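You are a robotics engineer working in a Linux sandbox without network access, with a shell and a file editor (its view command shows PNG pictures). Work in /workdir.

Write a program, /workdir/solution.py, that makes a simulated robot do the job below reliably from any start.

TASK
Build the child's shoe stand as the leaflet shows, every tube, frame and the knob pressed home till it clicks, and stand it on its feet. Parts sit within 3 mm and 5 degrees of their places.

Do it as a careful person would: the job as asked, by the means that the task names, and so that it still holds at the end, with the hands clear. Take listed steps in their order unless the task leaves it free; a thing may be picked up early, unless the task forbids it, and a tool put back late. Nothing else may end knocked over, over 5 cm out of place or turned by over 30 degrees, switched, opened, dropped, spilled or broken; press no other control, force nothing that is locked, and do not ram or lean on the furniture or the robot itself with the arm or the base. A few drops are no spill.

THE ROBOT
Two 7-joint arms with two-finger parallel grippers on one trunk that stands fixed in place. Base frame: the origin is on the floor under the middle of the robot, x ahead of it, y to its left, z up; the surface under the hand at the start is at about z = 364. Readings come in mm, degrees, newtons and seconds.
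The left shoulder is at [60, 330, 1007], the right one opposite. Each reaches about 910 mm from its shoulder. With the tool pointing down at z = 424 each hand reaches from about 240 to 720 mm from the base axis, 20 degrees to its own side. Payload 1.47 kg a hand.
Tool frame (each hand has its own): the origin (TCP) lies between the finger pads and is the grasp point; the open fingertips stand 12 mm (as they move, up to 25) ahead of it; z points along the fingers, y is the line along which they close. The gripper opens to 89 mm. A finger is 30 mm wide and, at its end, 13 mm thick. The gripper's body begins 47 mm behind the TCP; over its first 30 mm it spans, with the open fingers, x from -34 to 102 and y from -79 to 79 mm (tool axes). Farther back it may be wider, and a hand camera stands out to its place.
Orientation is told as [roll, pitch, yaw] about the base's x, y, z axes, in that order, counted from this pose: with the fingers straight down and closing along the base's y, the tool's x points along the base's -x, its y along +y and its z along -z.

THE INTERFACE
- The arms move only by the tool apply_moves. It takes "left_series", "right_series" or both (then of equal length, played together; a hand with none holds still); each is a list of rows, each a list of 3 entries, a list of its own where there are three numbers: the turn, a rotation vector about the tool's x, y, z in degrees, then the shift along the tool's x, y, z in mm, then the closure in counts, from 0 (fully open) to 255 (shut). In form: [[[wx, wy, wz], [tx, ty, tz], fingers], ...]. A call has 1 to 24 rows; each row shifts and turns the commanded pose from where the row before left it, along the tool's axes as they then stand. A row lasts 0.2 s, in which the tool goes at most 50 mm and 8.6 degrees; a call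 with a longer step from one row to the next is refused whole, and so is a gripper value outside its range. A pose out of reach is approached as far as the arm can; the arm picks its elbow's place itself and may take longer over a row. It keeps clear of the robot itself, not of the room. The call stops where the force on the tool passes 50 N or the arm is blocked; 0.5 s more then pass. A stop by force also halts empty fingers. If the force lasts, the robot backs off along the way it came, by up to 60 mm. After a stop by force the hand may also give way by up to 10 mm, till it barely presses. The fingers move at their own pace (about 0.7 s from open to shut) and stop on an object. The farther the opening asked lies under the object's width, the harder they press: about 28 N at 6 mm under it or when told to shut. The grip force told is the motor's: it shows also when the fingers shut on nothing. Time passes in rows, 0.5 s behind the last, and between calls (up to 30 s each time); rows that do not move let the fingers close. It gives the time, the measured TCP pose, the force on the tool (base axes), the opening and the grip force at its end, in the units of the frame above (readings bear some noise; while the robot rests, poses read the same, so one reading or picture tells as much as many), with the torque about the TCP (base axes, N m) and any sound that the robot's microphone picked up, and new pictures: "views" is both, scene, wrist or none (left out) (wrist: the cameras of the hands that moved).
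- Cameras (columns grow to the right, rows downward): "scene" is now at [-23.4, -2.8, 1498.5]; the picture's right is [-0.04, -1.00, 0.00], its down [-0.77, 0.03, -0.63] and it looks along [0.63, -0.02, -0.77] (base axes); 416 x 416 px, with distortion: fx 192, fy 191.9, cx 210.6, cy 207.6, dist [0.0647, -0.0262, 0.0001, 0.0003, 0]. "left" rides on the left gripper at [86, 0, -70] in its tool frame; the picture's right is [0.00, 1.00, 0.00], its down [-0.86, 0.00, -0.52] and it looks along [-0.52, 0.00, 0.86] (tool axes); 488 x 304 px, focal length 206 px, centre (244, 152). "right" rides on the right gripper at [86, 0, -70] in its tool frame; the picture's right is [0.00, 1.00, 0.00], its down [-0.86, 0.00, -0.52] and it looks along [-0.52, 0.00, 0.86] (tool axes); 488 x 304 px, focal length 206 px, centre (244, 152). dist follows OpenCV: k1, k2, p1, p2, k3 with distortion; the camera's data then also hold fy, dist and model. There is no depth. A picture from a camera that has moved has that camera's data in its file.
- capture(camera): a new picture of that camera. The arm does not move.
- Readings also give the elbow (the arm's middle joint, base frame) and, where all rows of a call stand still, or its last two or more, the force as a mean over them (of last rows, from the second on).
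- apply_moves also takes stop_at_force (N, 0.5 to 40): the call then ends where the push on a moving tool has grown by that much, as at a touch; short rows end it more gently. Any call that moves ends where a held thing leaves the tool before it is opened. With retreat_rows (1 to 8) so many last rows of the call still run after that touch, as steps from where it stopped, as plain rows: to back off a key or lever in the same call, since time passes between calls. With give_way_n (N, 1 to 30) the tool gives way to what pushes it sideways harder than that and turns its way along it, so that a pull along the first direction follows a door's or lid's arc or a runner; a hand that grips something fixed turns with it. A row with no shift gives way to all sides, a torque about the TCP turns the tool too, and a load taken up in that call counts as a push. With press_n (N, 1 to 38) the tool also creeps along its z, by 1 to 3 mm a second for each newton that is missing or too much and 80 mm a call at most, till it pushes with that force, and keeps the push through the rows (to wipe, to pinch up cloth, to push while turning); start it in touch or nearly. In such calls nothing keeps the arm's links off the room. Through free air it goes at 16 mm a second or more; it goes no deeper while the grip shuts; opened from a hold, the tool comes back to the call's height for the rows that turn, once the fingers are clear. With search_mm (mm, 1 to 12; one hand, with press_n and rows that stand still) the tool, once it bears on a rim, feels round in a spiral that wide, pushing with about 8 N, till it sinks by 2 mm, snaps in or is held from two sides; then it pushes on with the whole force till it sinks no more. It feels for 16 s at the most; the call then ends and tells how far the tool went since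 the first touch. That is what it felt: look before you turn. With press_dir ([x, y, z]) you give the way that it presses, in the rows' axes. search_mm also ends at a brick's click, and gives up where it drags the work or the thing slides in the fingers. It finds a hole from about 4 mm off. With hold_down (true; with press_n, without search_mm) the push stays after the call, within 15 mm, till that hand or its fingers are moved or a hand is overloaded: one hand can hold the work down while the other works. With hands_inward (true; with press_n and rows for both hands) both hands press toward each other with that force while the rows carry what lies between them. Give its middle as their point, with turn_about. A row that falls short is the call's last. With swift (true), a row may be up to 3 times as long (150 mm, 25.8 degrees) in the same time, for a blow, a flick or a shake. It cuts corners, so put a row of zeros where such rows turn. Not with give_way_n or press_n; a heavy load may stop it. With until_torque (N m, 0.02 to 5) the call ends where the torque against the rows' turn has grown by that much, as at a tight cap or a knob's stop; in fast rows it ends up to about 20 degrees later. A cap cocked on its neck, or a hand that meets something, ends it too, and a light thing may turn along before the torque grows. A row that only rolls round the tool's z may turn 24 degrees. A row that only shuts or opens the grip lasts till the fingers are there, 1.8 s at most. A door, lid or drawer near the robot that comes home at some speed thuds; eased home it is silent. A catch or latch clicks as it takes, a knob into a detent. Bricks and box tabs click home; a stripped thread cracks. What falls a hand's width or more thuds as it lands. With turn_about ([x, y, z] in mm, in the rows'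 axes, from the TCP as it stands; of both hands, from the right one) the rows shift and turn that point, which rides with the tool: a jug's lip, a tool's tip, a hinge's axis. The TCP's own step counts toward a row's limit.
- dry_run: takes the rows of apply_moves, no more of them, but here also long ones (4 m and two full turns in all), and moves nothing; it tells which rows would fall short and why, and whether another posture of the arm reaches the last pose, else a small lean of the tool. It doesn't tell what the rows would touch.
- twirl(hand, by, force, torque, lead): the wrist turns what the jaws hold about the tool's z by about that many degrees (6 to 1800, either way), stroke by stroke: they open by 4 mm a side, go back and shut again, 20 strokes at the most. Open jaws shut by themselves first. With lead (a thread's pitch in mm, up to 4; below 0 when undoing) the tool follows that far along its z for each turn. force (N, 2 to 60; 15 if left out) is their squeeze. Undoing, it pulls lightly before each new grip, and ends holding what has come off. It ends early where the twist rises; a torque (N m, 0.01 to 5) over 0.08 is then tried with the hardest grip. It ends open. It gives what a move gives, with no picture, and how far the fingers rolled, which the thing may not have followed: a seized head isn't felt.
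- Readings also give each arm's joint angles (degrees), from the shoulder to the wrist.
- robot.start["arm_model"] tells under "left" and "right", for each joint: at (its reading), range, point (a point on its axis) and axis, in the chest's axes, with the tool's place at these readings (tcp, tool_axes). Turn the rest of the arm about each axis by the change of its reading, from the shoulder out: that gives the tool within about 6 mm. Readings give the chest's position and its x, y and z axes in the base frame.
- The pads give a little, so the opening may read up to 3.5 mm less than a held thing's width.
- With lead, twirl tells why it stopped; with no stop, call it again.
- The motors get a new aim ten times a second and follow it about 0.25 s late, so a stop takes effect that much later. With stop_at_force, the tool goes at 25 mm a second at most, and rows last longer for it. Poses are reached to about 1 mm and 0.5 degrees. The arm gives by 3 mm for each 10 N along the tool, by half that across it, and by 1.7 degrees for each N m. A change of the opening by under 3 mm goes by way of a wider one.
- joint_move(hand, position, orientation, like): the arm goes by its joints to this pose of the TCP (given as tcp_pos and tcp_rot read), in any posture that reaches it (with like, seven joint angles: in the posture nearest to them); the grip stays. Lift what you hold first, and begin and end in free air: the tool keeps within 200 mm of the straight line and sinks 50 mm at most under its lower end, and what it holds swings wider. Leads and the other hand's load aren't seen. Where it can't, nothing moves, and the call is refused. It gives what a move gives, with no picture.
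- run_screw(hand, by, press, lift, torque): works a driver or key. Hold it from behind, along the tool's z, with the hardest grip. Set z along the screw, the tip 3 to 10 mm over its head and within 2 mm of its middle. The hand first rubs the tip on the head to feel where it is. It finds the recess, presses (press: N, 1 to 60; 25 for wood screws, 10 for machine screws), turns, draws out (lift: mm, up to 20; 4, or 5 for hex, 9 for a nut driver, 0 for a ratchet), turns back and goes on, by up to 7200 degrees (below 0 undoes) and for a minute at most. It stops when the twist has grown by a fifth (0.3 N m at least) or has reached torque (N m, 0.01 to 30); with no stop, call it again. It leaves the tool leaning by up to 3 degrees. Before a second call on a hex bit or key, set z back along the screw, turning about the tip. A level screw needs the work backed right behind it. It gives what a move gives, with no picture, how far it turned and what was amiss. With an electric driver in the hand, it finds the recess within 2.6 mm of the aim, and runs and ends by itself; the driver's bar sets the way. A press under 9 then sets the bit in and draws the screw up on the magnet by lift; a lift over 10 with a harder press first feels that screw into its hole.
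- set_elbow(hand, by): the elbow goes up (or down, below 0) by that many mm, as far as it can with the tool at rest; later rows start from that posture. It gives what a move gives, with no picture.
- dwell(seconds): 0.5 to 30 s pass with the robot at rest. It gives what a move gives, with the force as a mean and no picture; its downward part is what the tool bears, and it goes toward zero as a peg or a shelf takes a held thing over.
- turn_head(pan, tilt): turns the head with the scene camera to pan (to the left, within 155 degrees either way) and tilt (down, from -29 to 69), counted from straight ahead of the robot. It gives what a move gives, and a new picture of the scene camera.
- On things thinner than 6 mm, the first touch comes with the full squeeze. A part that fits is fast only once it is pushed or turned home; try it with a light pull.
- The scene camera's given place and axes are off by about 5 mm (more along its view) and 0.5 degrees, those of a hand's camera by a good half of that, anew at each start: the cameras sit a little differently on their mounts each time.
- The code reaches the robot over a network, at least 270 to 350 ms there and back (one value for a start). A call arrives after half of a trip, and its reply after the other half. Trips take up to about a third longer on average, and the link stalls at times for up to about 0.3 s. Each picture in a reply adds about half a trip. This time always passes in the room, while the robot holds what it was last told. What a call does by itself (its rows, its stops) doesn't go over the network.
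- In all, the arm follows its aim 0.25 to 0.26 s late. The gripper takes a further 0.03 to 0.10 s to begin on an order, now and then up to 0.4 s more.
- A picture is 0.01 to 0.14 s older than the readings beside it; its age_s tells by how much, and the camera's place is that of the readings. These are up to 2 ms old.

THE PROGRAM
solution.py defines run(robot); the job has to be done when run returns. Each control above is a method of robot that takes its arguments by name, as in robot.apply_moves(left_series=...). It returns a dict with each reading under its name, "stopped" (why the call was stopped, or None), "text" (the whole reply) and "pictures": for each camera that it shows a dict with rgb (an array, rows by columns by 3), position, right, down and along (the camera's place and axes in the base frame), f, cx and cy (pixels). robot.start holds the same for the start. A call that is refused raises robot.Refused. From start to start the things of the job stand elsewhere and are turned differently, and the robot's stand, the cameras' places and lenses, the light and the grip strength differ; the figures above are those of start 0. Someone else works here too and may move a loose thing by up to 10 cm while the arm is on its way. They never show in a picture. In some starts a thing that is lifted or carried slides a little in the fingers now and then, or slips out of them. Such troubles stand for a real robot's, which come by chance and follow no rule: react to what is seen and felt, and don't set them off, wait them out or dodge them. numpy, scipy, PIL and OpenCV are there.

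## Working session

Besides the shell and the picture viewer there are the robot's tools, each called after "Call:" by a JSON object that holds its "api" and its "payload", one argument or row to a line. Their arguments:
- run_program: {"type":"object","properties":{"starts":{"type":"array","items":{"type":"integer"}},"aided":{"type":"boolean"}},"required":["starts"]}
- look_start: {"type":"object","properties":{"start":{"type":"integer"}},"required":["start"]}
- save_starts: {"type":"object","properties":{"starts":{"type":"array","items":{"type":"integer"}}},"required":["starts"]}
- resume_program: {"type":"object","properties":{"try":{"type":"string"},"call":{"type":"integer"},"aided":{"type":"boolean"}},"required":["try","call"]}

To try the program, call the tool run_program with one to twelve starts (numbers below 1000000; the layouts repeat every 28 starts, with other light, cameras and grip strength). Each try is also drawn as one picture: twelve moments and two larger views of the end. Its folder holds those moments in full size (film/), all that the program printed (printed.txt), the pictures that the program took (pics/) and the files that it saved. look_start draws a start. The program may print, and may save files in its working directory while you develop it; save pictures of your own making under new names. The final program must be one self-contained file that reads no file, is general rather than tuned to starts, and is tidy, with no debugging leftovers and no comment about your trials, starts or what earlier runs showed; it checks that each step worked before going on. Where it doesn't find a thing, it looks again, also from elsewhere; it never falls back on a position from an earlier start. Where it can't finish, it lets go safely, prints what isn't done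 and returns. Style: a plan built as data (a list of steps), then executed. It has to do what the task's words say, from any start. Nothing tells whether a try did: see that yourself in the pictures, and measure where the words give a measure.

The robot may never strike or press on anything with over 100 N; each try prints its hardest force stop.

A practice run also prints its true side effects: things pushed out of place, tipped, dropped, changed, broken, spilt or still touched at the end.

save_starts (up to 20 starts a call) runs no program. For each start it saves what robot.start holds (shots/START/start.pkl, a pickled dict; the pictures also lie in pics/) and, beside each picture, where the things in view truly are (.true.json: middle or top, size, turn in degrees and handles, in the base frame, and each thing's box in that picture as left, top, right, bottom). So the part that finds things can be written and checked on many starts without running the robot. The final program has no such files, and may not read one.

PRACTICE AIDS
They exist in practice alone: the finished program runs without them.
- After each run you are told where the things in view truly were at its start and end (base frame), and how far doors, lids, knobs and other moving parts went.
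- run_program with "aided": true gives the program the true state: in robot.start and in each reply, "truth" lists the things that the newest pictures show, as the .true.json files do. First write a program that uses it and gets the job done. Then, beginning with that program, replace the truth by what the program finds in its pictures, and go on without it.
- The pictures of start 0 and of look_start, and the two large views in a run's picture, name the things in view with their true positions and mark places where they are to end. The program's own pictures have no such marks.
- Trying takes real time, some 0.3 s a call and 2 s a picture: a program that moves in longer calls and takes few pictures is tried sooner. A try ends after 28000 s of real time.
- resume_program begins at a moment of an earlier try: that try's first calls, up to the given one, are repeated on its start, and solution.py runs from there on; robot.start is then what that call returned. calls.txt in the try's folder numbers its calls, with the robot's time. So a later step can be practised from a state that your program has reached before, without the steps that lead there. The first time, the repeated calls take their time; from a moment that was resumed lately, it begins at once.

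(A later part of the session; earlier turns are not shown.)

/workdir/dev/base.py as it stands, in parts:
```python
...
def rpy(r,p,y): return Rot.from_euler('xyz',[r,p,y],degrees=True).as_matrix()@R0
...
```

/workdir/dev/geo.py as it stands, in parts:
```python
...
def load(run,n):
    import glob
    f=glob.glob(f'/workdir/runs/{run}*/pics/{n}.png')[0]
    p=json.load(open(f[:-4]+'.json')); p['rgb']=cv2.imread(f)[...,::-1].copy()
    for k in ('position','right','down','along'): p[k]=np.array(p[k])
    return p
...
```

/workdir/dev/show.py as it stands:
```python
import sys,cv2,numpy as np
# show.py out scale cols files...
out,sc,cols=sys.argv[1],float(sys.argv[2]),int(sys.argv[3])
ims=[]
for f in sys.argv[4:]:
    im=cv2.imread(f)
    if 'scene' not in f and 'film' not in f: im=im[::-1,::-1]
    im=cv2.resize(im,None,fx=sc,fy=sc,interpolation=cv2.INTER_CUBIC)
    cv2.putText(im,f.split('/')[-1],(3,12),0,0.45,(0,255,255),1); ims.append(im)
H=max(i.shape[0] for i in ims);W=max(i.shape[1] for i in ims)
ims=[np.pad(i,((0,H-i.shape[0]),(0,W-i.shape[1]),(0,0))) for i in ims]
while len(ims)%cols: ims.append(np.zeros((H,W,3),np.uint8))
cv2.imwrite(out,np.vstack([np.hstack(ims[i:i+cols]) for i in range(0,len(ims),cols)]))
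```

```bash
cd /workdir; cut -c1-220 runs/006_start0/printed.txt | head -26;  P=runs/006_start0/pics; F=($(ls $P/*left.png | grep -v 000_)); echo ${#F[@]}; python3 dev/show.py dev/a.png 1 4 ${F[@]}; python3 -c "
import cv2; a=cv2.imread('dev/a.png')"
```

```text
home left [479.8, 480.2, 1079.4] [0.1, 20.0, -159.8] [-16.8, -22.0, -2.5, 126.8, -1.4, 55.1, 1.5] None 3.7
home right [479.4, -479.6, 1080.6] [0.1, 20.0, 160.1] [-16.9, -22.1, -2.3, 126.8, -1.4, 55.3, 1.3] None 7.4
left [ 614.  270. 1036.] err [-1.9  0.6  0.4] [ 0.2 -0.   0. ] [-6.0, -5.4, 12.6, 123.6, -5.0, 30.9, 10.4] 10.8 [0.2, 0.7, 0.1]
   12.7 [612.4, 269.8, 1036.4] [-0.2, 31.0, 179.9] F [1.3, -0.4, 0.3] T [-0.02, -0.03, 0.02] op 88.7 0.1 None []
   13.8 [612.4, 269.9, 1036.4] [-0.2, 31.0, 179.9] F [-0.1, 1.0, -0.4] T [0.06, -0.01, 0.02] op 88.7 0.0 None []
left [712. 243. 962.] err [ 0.5 -2.2 -3.7] [-0.1  0.3 -0.2] [19.4, 19.2, -19.5, 113.8, -64.3, -4.0, 69.7] 15.5 [0.0, -1.1, -0.8]
left [593.  48. 960.] err [2.1 3.  3.5] [ 0.3 -0.2  0.2] [-9.0, 10.0, 31.9, 128.6, -35.5, -2.1, 26.4] 17.8 [-0.7, -0.3, 0.0]
left [671.  73. 957.] err [-0.9 -1.   0. ] [-0.5  0.  -0.1] [-36.1, 64.0, 78.9, 83.4, -28.5, 57.9, -59.1] 20.5 [0.4, -0.6, -0.7]
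left [573. -33. 942.] err [ 0.5  0.1 -0.3] [ 0.2 -0.3 -0. ] [58.1, 22.5, -12.5, 104.5, -60.0, 48.7, 107.3] 24.3 [0.3, 1.4, -0.7]
left [501.   3. 903.] err [-1.8 -0.4  0.6] [-0.   0.2  0. ] [66.5, 11.4, -15.9, 134.2, -110.5, 49.2, 146.7] 26.3 [-1.3, -0.3, 0.1]
left [635.   3. 976.] err [ 0.8 -0.4 -0.6] [ 0.2  0.1 -0.2] [39.0, 20.5, -6.7, 99.1, -24.2, 36.5, 49.6] 28.3 [-0.3, -0.2, -0.8]
   29.9 [635.6, 3.8, 975.1] [-0.2, 31.2, 179.7] F [0.4, 0.7, 0.0] T [-0.04, -0.02, -0.02] op 53.8 0.1 None []
   31.2 [635.6, 3.8, 975.1] [-0.2, 31.2, 179.7] F [-0.3, -0.2, 0.5] T [0.0, 0.02, 0.02] op 36.8 0.1 None []
left [651 175 930] err [ 2.3  0.7 -0.5] [-0.1 -0.   0.3] [43.3, 15.7, -34.7, 122.5, -61.5, 0.6, 74.8] 33.1 [0.3, 0.2, -0.2]
left [651 175 870] err [-1.8 -0.1 -0.2] [-0.1 -0.   0.3] [63.9, 36.5, -62.3, 120.1, -70.3, -18.4, 97.5] 35.3 [0.0, 0.9, -0.4]
left [651 175 870] err [-0.2 -0.1 -0.3] [-0.1  0.  -0.2] [63.4, 36.8, -62.1, 119.7, -70.3, -19.0, 97.1] 36.4 [0.7, -0.6, -0.5]
   38.5 [650.7, 174.0, 869.8] [-0.5, 45.0, 179.3] F [-0.2, 0.2, -0.9] T [0.0, -0.01, 0.01] op 12.9 28.1 None []
left [651 175 950] err [ 0.2  0.2 -2. ] [ 0.1  0.3 -0. ] [37.7, 11.9, -27.5, 123.2, -56.9, 4.3, 68.2] 40.5 [-0.1, -0.9, -0.5]
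   40.5 [651.2, 175.2, 948.0] [-0.1, 44.7, 179.9] F [-0.1, -0.9, -0.5] T [0.01, -0.05, -0.03] op 12.9 28.2 None []
left [719  85 910] err [-0.4  0.3  3.5] [-0.1 -0.   0.2] [37.0, 30.4, -20.1, 102.9, -46.2, 8.8, 67.0] 42.2 [-0.1, -0.1, 0.0]
left [719  85 900] err [-0.2 -0.5 -1. ] [-0.1 -0.   0.2] [38.1, 32.3, -21.8, 102.7, -47.4, 7.0, 69.2] 43.4 [-0.4, 0.1, -0.5]
   43.4 [718.8, 84.5, 899.0] [0.2, 45.0, -179.7] F [-0.4, 0.1, -0.5] T [0.0, 0.0, -0.03] op 12.9 28.0 None []
[{'name': 'blue side frame', 'centre': [671.0, 3.0, 750.0], 'size': [250.0, 168.0, 20.0], 'yaw': -90.0, 'tilt': 0, 'foot_top_z': [740.0, 760.0]}, {'name': 'shelf tube', 'centre': [719.0, 84.0, 844.0], 'size': [13.0, 13.0
left [719  85 890] err [-0.1  0.   0.6] [-0.1 -0.1 -0.4] [38.7, 33.5, -22.9, 102.7, -48.2, 5.5, 70.2] 44.9 [0.2, -0.5, 0.0]
   46.3 [718.9, 85.1, 888.5] [0.2, 45.1, 179.8] F [0.5, 0.1, -0.1] T [-0.04, -0.02, -0.01] op 12.9 28.3 None []
   47.8 [719.0, 85.1, 885.7] [0.2, 45.1, 179.8] F [-0.3, -0.7, -0.4] T [-0.03, -0.02, 0.02] op 12.9 28.3 None []
13
```

View /workdir/dev/a.png

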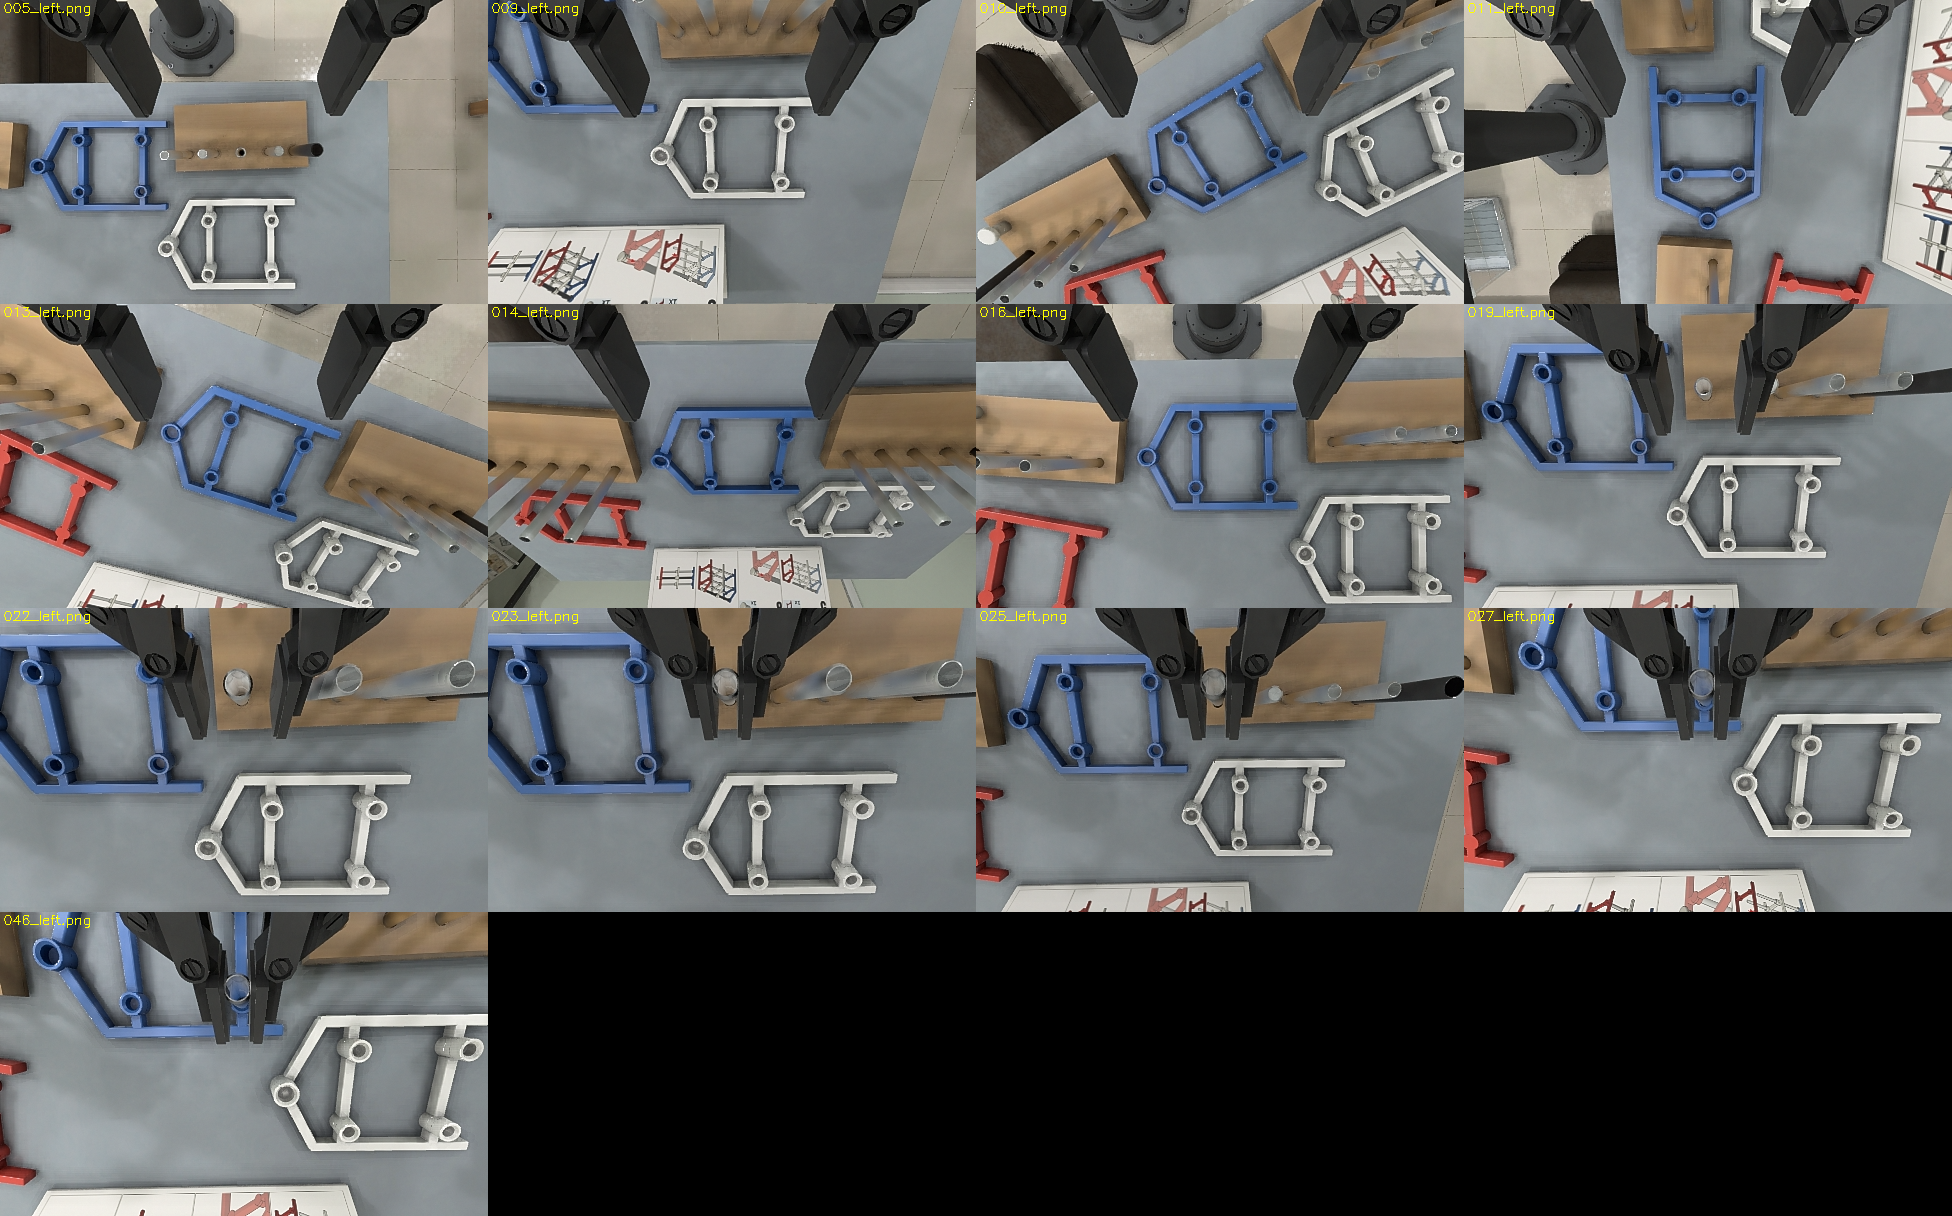

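```bash
cd /workdir/dev; sed -i "s/    if 'scene' not in f and 'film' not in f: im=im\[::-1,::-1\]//" show.py
cat > ba.py <<'E'
import sys,pickle,numpy as np,cv2
from scipy.optimize import least_squares
from scipy.spatial.transform import Rotation as Rot
from base import rpy
np.set_printoptions(precision=2,suppress=True,linewidth=200)
def bar(a,b,w,z0,z1):
    a,b=np.array(a,float),np.array(b,float); d=(b-a)/np.linalg.norm(b-a); n=np.array([-d[1],d[0]])*w/2
    return np.array([[*q,z] for z in (z0,z1) for q in (a+n,b+n,b-n,a-n)])
def cyl(c,r,z0,z1,n=28):
    t=np.arange(n)*2*np.pi/n
    return np.array([[c[0]+r*np.cos(a),c[1]+r*np.sin(a),z] for z in (z0,z1) for a in t])
D=dict(u1=-82,u2=32,u3=110,vs=48,vr=78,wr=12,wc=12,wd=12,foot=-125,knee=66,rs=12,ra=14.5,hb=14,hw=14,hr=20,red0=0,hbs=20,hws=30,hrs=20,bl=240,bw=120,bh=27)
def model(kind,d):
    if kind=='wood': return [bar((-d['bl']/2,0),(d['bl']/2,0),d['bw'],0,d['bh'])],[True]
    z0,z1,zs={'blue':(0,d['hb'],d['hbs']),'white':(d['hw'],d['hw'],d['hws']),'red':(d['red0'],d['hr'],d['hrs'])}[kind]
    P=[]
    for s in (1,-1):
        P+=[bar((d['foot'],s*d['vr']),(d['knee']+2,s*d['vr']),d['wr'],z0,z1),bar((d['knee'],s*d['vr']),(d['u3'],0),d['wd'],z0,z1)]
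    P+=[bar((d[u],-d['vr']),(d[u],d['vr']),d['wc'],z0,z1) for u in ('u1','u2')]
    use=[True]*len(P)
    S=[((d[u],s*d['vs']),d['rs']) for u in ('u1','u2') for s in (1,-1)]+[((d['u3'],0),d['ra'])]
    for c,r in S:
        if kind=='white': P+=[cyl(c,r,zs,zs),cyl(c,r-.6,0,zs-.1)]; use+=[True,False]
        else: P+=[cyl(c,r,0,zs)]; use+=[True]
    if kind=='red': P+=[cyl((d['u3'],0),4,20,29)]; use+=[False]
    return P,use
def place(V,x): 
    c,s=np.cos(x[2]*np.pi/180),np.sin(x[2]*np.pi/180)
    return V@np.array([[c,s,0],[-s,c,0],[0,0,1]])+[x[0],x[1],740]
def cam(p,m):
    C=np.array([p['right'],p['down'],p['along']]).T
    return p['position']+C@m[:3], C@Rot.from_rotvec(m[3:6],degrees=True).as_matrix(), p['f']*(1+m[6]/100)
def pr(c,X):
    q=(X-c[0])@c[1]; return q[:,:2]/q[:,2:]*c[2]+[243.5,151.5]
def feature(p,kind):
    I=p['rgb'].astype(np.float32)/p['tint']
    R,G,B=I[...,0],I[...,1],I[...,2]
    return {'blue':B-R,'red':R-2*G+B,'wood':G-B,'white':(R+G+B)/3}[kind]
def measure(p,kind,x,m,d,L):
    P,use=model(kind,d); c=cam(p,m); S=4
    mask=np.zeros((304*S,488*S),np.uint8); hulls=[]; off=0
    for V,u in zip(P,use):
        q=pr(c,place(V,x)); h=cv2.convexHull(q.astype(np.float32),returnPoints=False)[:,0]
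        cv2.fillConvexPoly(mask,np.round(((q[h]+.5)*S-.5)*16).astype(np.int32),1,shift=4)
        if u: hulls.append((q,h,off))
        off+=len(V)
    A=[];B=[];T=[];N=[]
    for q,h,off in hulls:
        ce=q[h].mean(0)
        for a,b in zip(h,np.roll(h,-1)):
            e=q[b]-q[a]; l=np.linalg.norm(e)
            if l<.3: continue
            n=np.array([e[1],-e[0]])/l; n*=np.sign(n@(q[a]-ce)); k=max(1,min(150,int(l/2.5)))
            for t in (np.arange(k)+.5)/k: A.append(a+off);B.append(b+off);T.append(t);N.append(n)
    A,B,T,N=map(np.array,(A,B,T,N)); V=np.vstack(P)
    q=pr(c,place(V[A]*(1-T[:,None])+V[B]*T[:,None],x))
    ok=(q[:,0]>8)&(q[:,0]<480)&(q[:,1]>8)&(q[:,1]<296)
    for r in (1,2.5,4):
        i=np.clip(((q+N*r+.5)*S).astype(int),0,[488*S-1,304*S-1]); ok&=mask[i[:,1],i[:,0]]==0
    dark=cv2.dilate(((cv2.blur(p['rgb'],(3,3)).max(2)<60)&(np.ptp(p['rgb'],axis=2)<12)&(np.arange(304)[:,None]>170)).astype(np.uint8),np.ones((9,9),np.uint8))
    i=np.clip(q.astype(int),0,[487,303]); ok&=dark[i[:,1],i[:,0]]==0
    A,B,T,N,q=A[ok],B[ok],T[ok],N[ok],q[ok]
    if len(q)<30: return None
    s=np.arange(-L-1,L+1.01,.25); F=cv2.GaussianBlur(feature(p,kind),(0,0),.6)
    xy=(q[:,None]+N[:,None]*s[None,:,None]).astype(np.float32)
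    pf=cv2.remap(F,xy[...,0],xy[...,1],cv2.INTER_CUBIC); g=pf[:,:-6]-pf[:,6:]; s=s[3:-3]
    k=g.argmax(1); st=g.max(1); ok=(k>0)&(k<len(s)-1)&(st>.3*np.percentile(st,70))
    return A[ok],B[ok],T[ok],N[ok],(q+N*s[k][:,None])[ok]
def tint(p):
    c=cam(p,np.zeros(7)); X=np.array([[x,y,740] for x in range(540,960,20) for y in range(-450,450,20)],float)
    q=pr(c,X).astype(int); ok=(q[:,0]>0)&(q[:,0]<488)&(q[:,1]>0)&(q[:,1]<200)&((X-c[0])@c[1][:,2]>0)
    return np.median(p['rgb'][q[ok,1],q[ok,0]],0).astype(np.float32)
if __name__=='__main__':
    views=[]
    for run,lim in (('005',99),('006',40)):
        for r in pickle.load(open(f'../runs/{run}_start0/log.pkl','rb')):
            for h,p in r['pictures'].items():
                if h!='scene' and r['clock']<lim and (run=='006' or r['clock']>11):
                    p['h']=h; p['t']=r['clock']
                    if len(sys.argv)>1:
                        R=rpy(*r[h+'_tcp_rot']); p['position']=np.array(r[h+'_tcp_pos'])+R@[86,0,-70]
                    views.append(p)
    tn={h:tint([v for v in views if v['h']==h][2 if h=='left' else 0]) for h in ('left','right')}
    for v in views: v['tint']=tn[v['h']]
    obj=[('blue',[671,3,-90]),('white',[820,243,-90]),('red',[844,-315,-101]),('wood',[619,268,-88]),('wood',[641,-268,-95])]
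    keys=list(D); x=np.r_[np.zeros(14),np.ravel([o[1] for o in obj]),[D[k] for k in keys]].astype(float); x0=x.copy()
    sig=np.r_[[3,3,3,.4,.4,.4,1]*2,[.3,.3,.3]*5,[3]*len(keys)]
    def un(x): return {'left':x[:7],'right':x[7:14]},x[14:29].reshape(5,3),dict(zip(keys,x[29:]))
    for L in (6,5,3,2,2):
        m,o,d=un(x); obs=[]
        for p in views:
            for j,(k,_) in enumerate(obj):
                c=cam(p,m[p['h']])
                if ((place(np.vstack(model(k,d)[0]),o[j])-c[0])@c[1][:,2]).min()<30: continue
                z=measure(p,k,o[j],m[p['h']],d,L)
                if z is not None and len(z[0])>60: obs.append((p,j,z))
        def res(x,split=False):
            m,o,d=un(x); Vs=[np.vstack(model(k,d)[0]) for k,_ in obj]; out=[]
            for p,j,(A,B,T,N,q) in obs:
                V=Vs[j]; out.append(((pr(cam(p,m[p['h']]),place(V[A]*(1-T[:,None])+V[B]*T[:,None],o[j]))-q)*N).sum(1))
            return out if split else np.r_[np.concatenate(out),(x-x0)/sig]
        x=least_squares(res,x,loss='soft_l1',f_scale=.4,max_nfev=6,x_scale=sig).x
        print(L,np.median(abs(res(x))))
    m,o,d=un(x); print(m); print(o); print({k:round(float(v),1) for k,v in d.items()})
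    for k in range(5): print(obj[k][0],[round(float(np.median(abs(r))),2) for (p,j,z),r in zip(obs,res(x,True)) if j==k])
E
time python3 ba.py; python3 ba.py tcp
```

```text
Traceback (most recent call last):
  File "/workdir/dev/ba.py", line 78, in <module>
    if h!='scene' and r['clock']<lim and (run=='006' or r['clock']>11):
                      ~^^^^^^^^^
KeyError: 'clock'

real	0m1.732s
user	0m0.991s
sys	0m0.350s
Traceback (most recent call last):
  File "/workdir/dev/ba.py", line 78, in <module>
    if h!='scene' and r['clock']<lim and (run=='006' or r['clock']>11):
                      ~^^^^^^^^^
KeyError: 'clock'
```

```bash
cd /workdir/dev; python3 -c "
import pickle
L=pickle.load(open('../runs/006_start0/log.pkl','rb'))
print(L[2].keys(),L[2]['text'])"; sed -i "s/if h!='scene' and r\['clock'\]<lim/if h!='scene' and r.get('clock',999)<lim/" ba.py; time python3 ba.py; python3 ba.py tcp
```

```text
dict_keys(['stopped', 'text', 'taken', 'truth', 'pictures']) taken
6 0.4897636371132552
5 0.3497628874729102
3 0.2962714774155236
2 0.26556860524895215
2 0.2524927998887675
{'left': array([-2.75,  1.5 ,  2.37, -0.1 ,  0.14,  0.5 , -0.02]), 'right': array([ 1.08,  0.94,  0.52, -0.04, -0.05, -0.  ,  0.08])}
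[[ 671.18    2.94  -90.2 ]
 [ 819.82  242.73  -90.14]
 [ 844.41 -314.69 -100.65]
 [ 618.74  269.13  -88.44]
 [ 640.91 -266.57  -94.5 ]]
{'u1': -80.6, 'u2': 34.5, 'u3': 109.7, 'vs': 48.1, 'vr': 78.2, 'wr': 11.4, 'wc': 11.4, 'wd': 11.4, 'foot': -124.8, 'knee': 69.3, 'rs': 12.0, 'ra': 14.4, 'hb': 11.9, 'hw': 12.8, 'hr': 16.3, 'red0': 0.3, 'hbs': 18.6, 'hws': 29.3, 'hrs': 17.2, 'bl': 239.6, 'bw': 119.6, 'bh': 25.9}
blue [0.51, 0.25, 0.5, 0.25, 0.25, 0.26, 0.25, 0.25, 0.26, 0.5, 0.25, 0.25, 0.25, 0.26, 0.5, 0.25, 0.49, 0.26, 0.26, 0.25]
white [0.25, 0.5, 0.25, 0.25, 0.25, 0.25, 0.26, 0.25, 0.25, 0.25, 0.25, 0.25, 0.26, 0.25, 0.24, 0.26, 0.25]
red [0.25, 0.24, 0.25, 0.26, 0.25, 0.25, 0.25, 0.24, 0.28, 0.28, 0.25, 0.25, 0.5, 0.25, 0.25]
wood [0.24, 0.26, 0.25, 0.26, 0.25, 0.25, 0.25, 0.24, 0.25, 0.25, 0.5, 0.25, 0.25, 0.25, 0.25]
wood [0.25, 0.25, 0.27, 0.28, 0.24, 0.26, 0.24, 0.25, 0.25, 0.25, 0.25, 0.5]
6 0.5194848841551372
5 0.3901566941576784
3 0.32066675579838155
2 0.3002681836778781
2 0.25644414187607006
{'left': array([-2.66,  0.83,  3.19, -0.15,  0.12,  0.52, -0.08]), 'right': array([ 1.25,  1.55,  0.64, -0.07, -0.12,  0.04, -0.08])}
[[ 671.74    2.92  -90.24]
 [ 820.43  242.69  -90.18]
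 [ 844.69 -314.75 -100.71]
 [ 619.41  268.38  -88.48]
 [ 641.26 -267.51  -94.53]]
{'u1': -79.7, 'u2': 35.4, 'u3': 110.6, 'vs': 48.1, 'vr': 78.2, 'wr': 11.2, 'wc': 11.2, 'wd': 11.3, 'foot': -123.8, 'knee': 70.2, 'rs': 11.9, 'ra': 14.4, 'hb': 12.4, 'hw': 13.3, 'hr': 16.9, 'red0': 0.7, 'hbs': 18.9, 'hws': 29.8, 'hrs': 17.7, 'bl': 239.4, 'bw': 119.5, 'bh': 26.5}
blue [0.5, 0.27, 0.26, 0.25, 0.25, 0.27, 0.27, 0.5, 0.47, 0.76, 0.25, 0.26, 0.25, 0.26, 0.51, 0.49, 0.49, 0.49, 0.25, 0.25]
white [0.25, 0.49, 0.26, 0.25, 0.25, 0.26, 0.26, 0.27, 0.26, 0.25, 0.25, 0.26, 0.51, 0.25, 0.25, 0.25, 0.25]
red [0.26, 0.25, 0.26, 0.25, 0.26, 0.25, 0.25, 0.25, 0.27, 0.49, 0.25, 0.25, 0.49, 0.26, 0.26]
wood [0.25, 0.25, 0.25, 0.24, 0.24, 0.25, 0.25, 0.25, 0.25, 0.26, 0.51, 0.25, 0.24, 0.24, 0.25]
wood [0.25, 0.26, 0.47, 0.3, 0.24, 0.47, 0.47, 0.53, 0.27, 0.25, 0.49, 0.5]
real	0m45.176s
user	0m49.050s
sys	0m0.716s
```

```bash
cd /workdir/dev; python3 - <<'E'
s=open('ba.py').read()
s=s.replace("    return A[ok],B[ok],T[ok],N[ok],(q+N*s[k][:,None])[ok]","""    i=np.arange(len(k)); k=np.clip(k,1,len(s)-2); a,b,c=g[i,k-1],g[i,k],g[i,k+1]; dd=s[k]+.25*.5*(a-c)/np.minimum(a-2*b+c,-1e-9)
    return A[ok],B[ok],T[ok],N[ok],(q+N*dd[:,None])[ok]""")
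s=s.replace("u1=-82,u2=32","u1=-80,u2=35").replace("knee=66","knee=70").replace("hb=14,hw=14,hr=20","hb=13,hw=13,hr=17")
s=s.replace("[3]*len(keys)]","[.02 if k in ('u1','u2','u3') else 3 for k in keys]]").replace("[.3,.3,.3]*5","[1,1,1]*5")
s=s.replace("for L in (6,5,3,2,2)","for L in (7,5,3,2,2)").replace("loss='soft_l1',f_scale=.4,max_nfev=6,x_scale=sig","method='lm',x_scale=sig")
s=s.replace("        x=least_squares(res,x,method='lm',x_scale=sig).x","""        for it in range(4):
            r=res(x); w=1/np.sqrt(1+(r/max(.4,np.median(abs(r))*2))**2); w[-len(x):]=1
            J=np.array([(res(x+np.eye(len(x))[i]*1e-3)-r)/1e-3 for i in range(len(x))]).T if it==0 else J
            x=x-np.linalg.lstsq(J*w[:,None],r*w,rcond=None)[0]""")
open('ba.py','w').write(s)
E
time python3 ba.py; python3 ba.py tcp
```

```text
7 0.30957072496697213
5 0.28678149445556295
3 0.2700726071594677
2 0.26381716277364564
2 0.2635514747320298
{'left': array([-2.73,  1.47,  2.41, -0.1 ,  0.14,  0.5 , -0.02]), 'right': array([ 1.2 ,  0.95,  0.6 , -0.04, -0.06, -0.01,  0.03])}
[[ 671.15    3.45  -90.19]
 [ 819.75  243.22  -90.15]
 [ 844.43 -314.13 -100.66]
 [ 618.75  269.13  -88.44]
 [ 640.91 -266.48  -94.5 ]]
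{'u1': -80.0, 'u2': 35.0, 'u3': 110.0, 'vs': 48.0, 'vr': 78.2, 'wr': 11.4, 'wc': 11.4, 'wd': 11.4, 'foot': -124.2, 'knee': 69.8, 'rs': 12.0, 'ra': 14.4, 'hb': 11.9, 'hw': 12.8, 'hr': 16.4, 'red0': 0.3, 'hbs': 18.6, 'hws': 29.3, 'hrs': 17.2, 'bl': 239.6, 'bw': 119.6, 'bh': 25.9}
blue [0.63, 0.25, 0.41, 0.26, 0.23, 0.29, 0.28, 0.28, 0.29, 0.48, 0.22, 0.3, 0.24, 0.38, 0.4, 0.29, 0.4, 0.31, 0.34, 0.25]
white [0.21, 0.47, 0.24, 0.23, 0.16, 0.21, 0.34, 0.23, 0.2, 0.3, 0.27, 0.23, 0.33, 0.24, 0.13, 0.32, 0.26]
red [0.24, 0.17, 0.27, 0.26, 0.21, 0.22, 0.21, 0.22, 0.29, 0.27, 0.23, 0.21, 0.52, 0.26, 0.27]
wood [0.2, 0.34, 0.23, 0.26, 0.24, 0.36, 0.19, 0.2, 0.22, 0.31, 0.43, 0.24, 0.21, 0.2, 0.23]
wood [0.23, 0.25, 0.3, 0.33, 0.18, 0.32, 0.23, 0.27, 0.2, 0.31, 0.24, 0.43]
7 0.32974352597624007
5 0.31234636696913065
3 0.29755052916134966
2 0.29276263701751226
2 0.2917459209991749
{'left': array([-2.65,  0.8 ,  3.24, -0.16,  0.12,  0.52, -0.09]), 'right': array([ 1.35,  1.53,  0.76, -0.07, -0.13,  0.03, -0.13])}
[[ 671.71    2.54  -90.24]
 [ 820.38  242.28  -90.18]
 [ 844.59 -315.08 -100.7 ]
 [ 619.41  268.36  -88.48]
 [ 641.24 -267.46  -94.53]]
{'u1': -80.0, 'u2': 35.0, 'u3': 110.0, 'vs': 48.0, 'vr': 78.2, 'wr': 11.3, 'wc': 11.2, 'wd': 11.3, 'foot': -124.2, 'knee': 69.8, 'rs': 11.9, 'ra': 14.4, 'hb': 12.4, 'hw': 13.3, 'hr': 16.9, 'red0': 0.7, 'hbs': 18.9, 'hws': 29.9, 'hrs': 17.7, 'bl': 239.4, 'bw': 119.5, 'bh': 26.5}
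blue [0.48, 0.3, 0.35, 0.27, 0.26, 0.31, 0.36, 0.48, 0.4, 0.68, 0.23, 0.31, 0.28, 0.35, 0.52, 0.44, 0.39, 0.42, 0.23, 0.26]
white [0.25, 0.42, 0.33, 0.23, 0.2, 0.27, 0.25, 0.33, 0.27, 0.25, 0.33, 0.32, 0.42, 0.22, 0.17, 0.24, 0.27]
red [0.39, 0.22, 0.31, 0.29, 0.25, 0.21, 0.22, 0.28, 0.33, 0.38, 0.24, 0.23, 0.46, 0.33, 0.31]
wood [0.19, 0.25, 0.25, 0.24, 0.23, 0.22, 0.2, 0.21, 0.28, 0.34, 0.55, 0.23, 0.2, 0.19, 0.19]
wood [0.22, 0.27, 0.41, 0.31, 0.22, 0.43, 0.4, 0.58, 0.28, 0.22, 0.41, 0.49]
real	0m25.194s
user	0m26.186s
sys	0m0.436s
```

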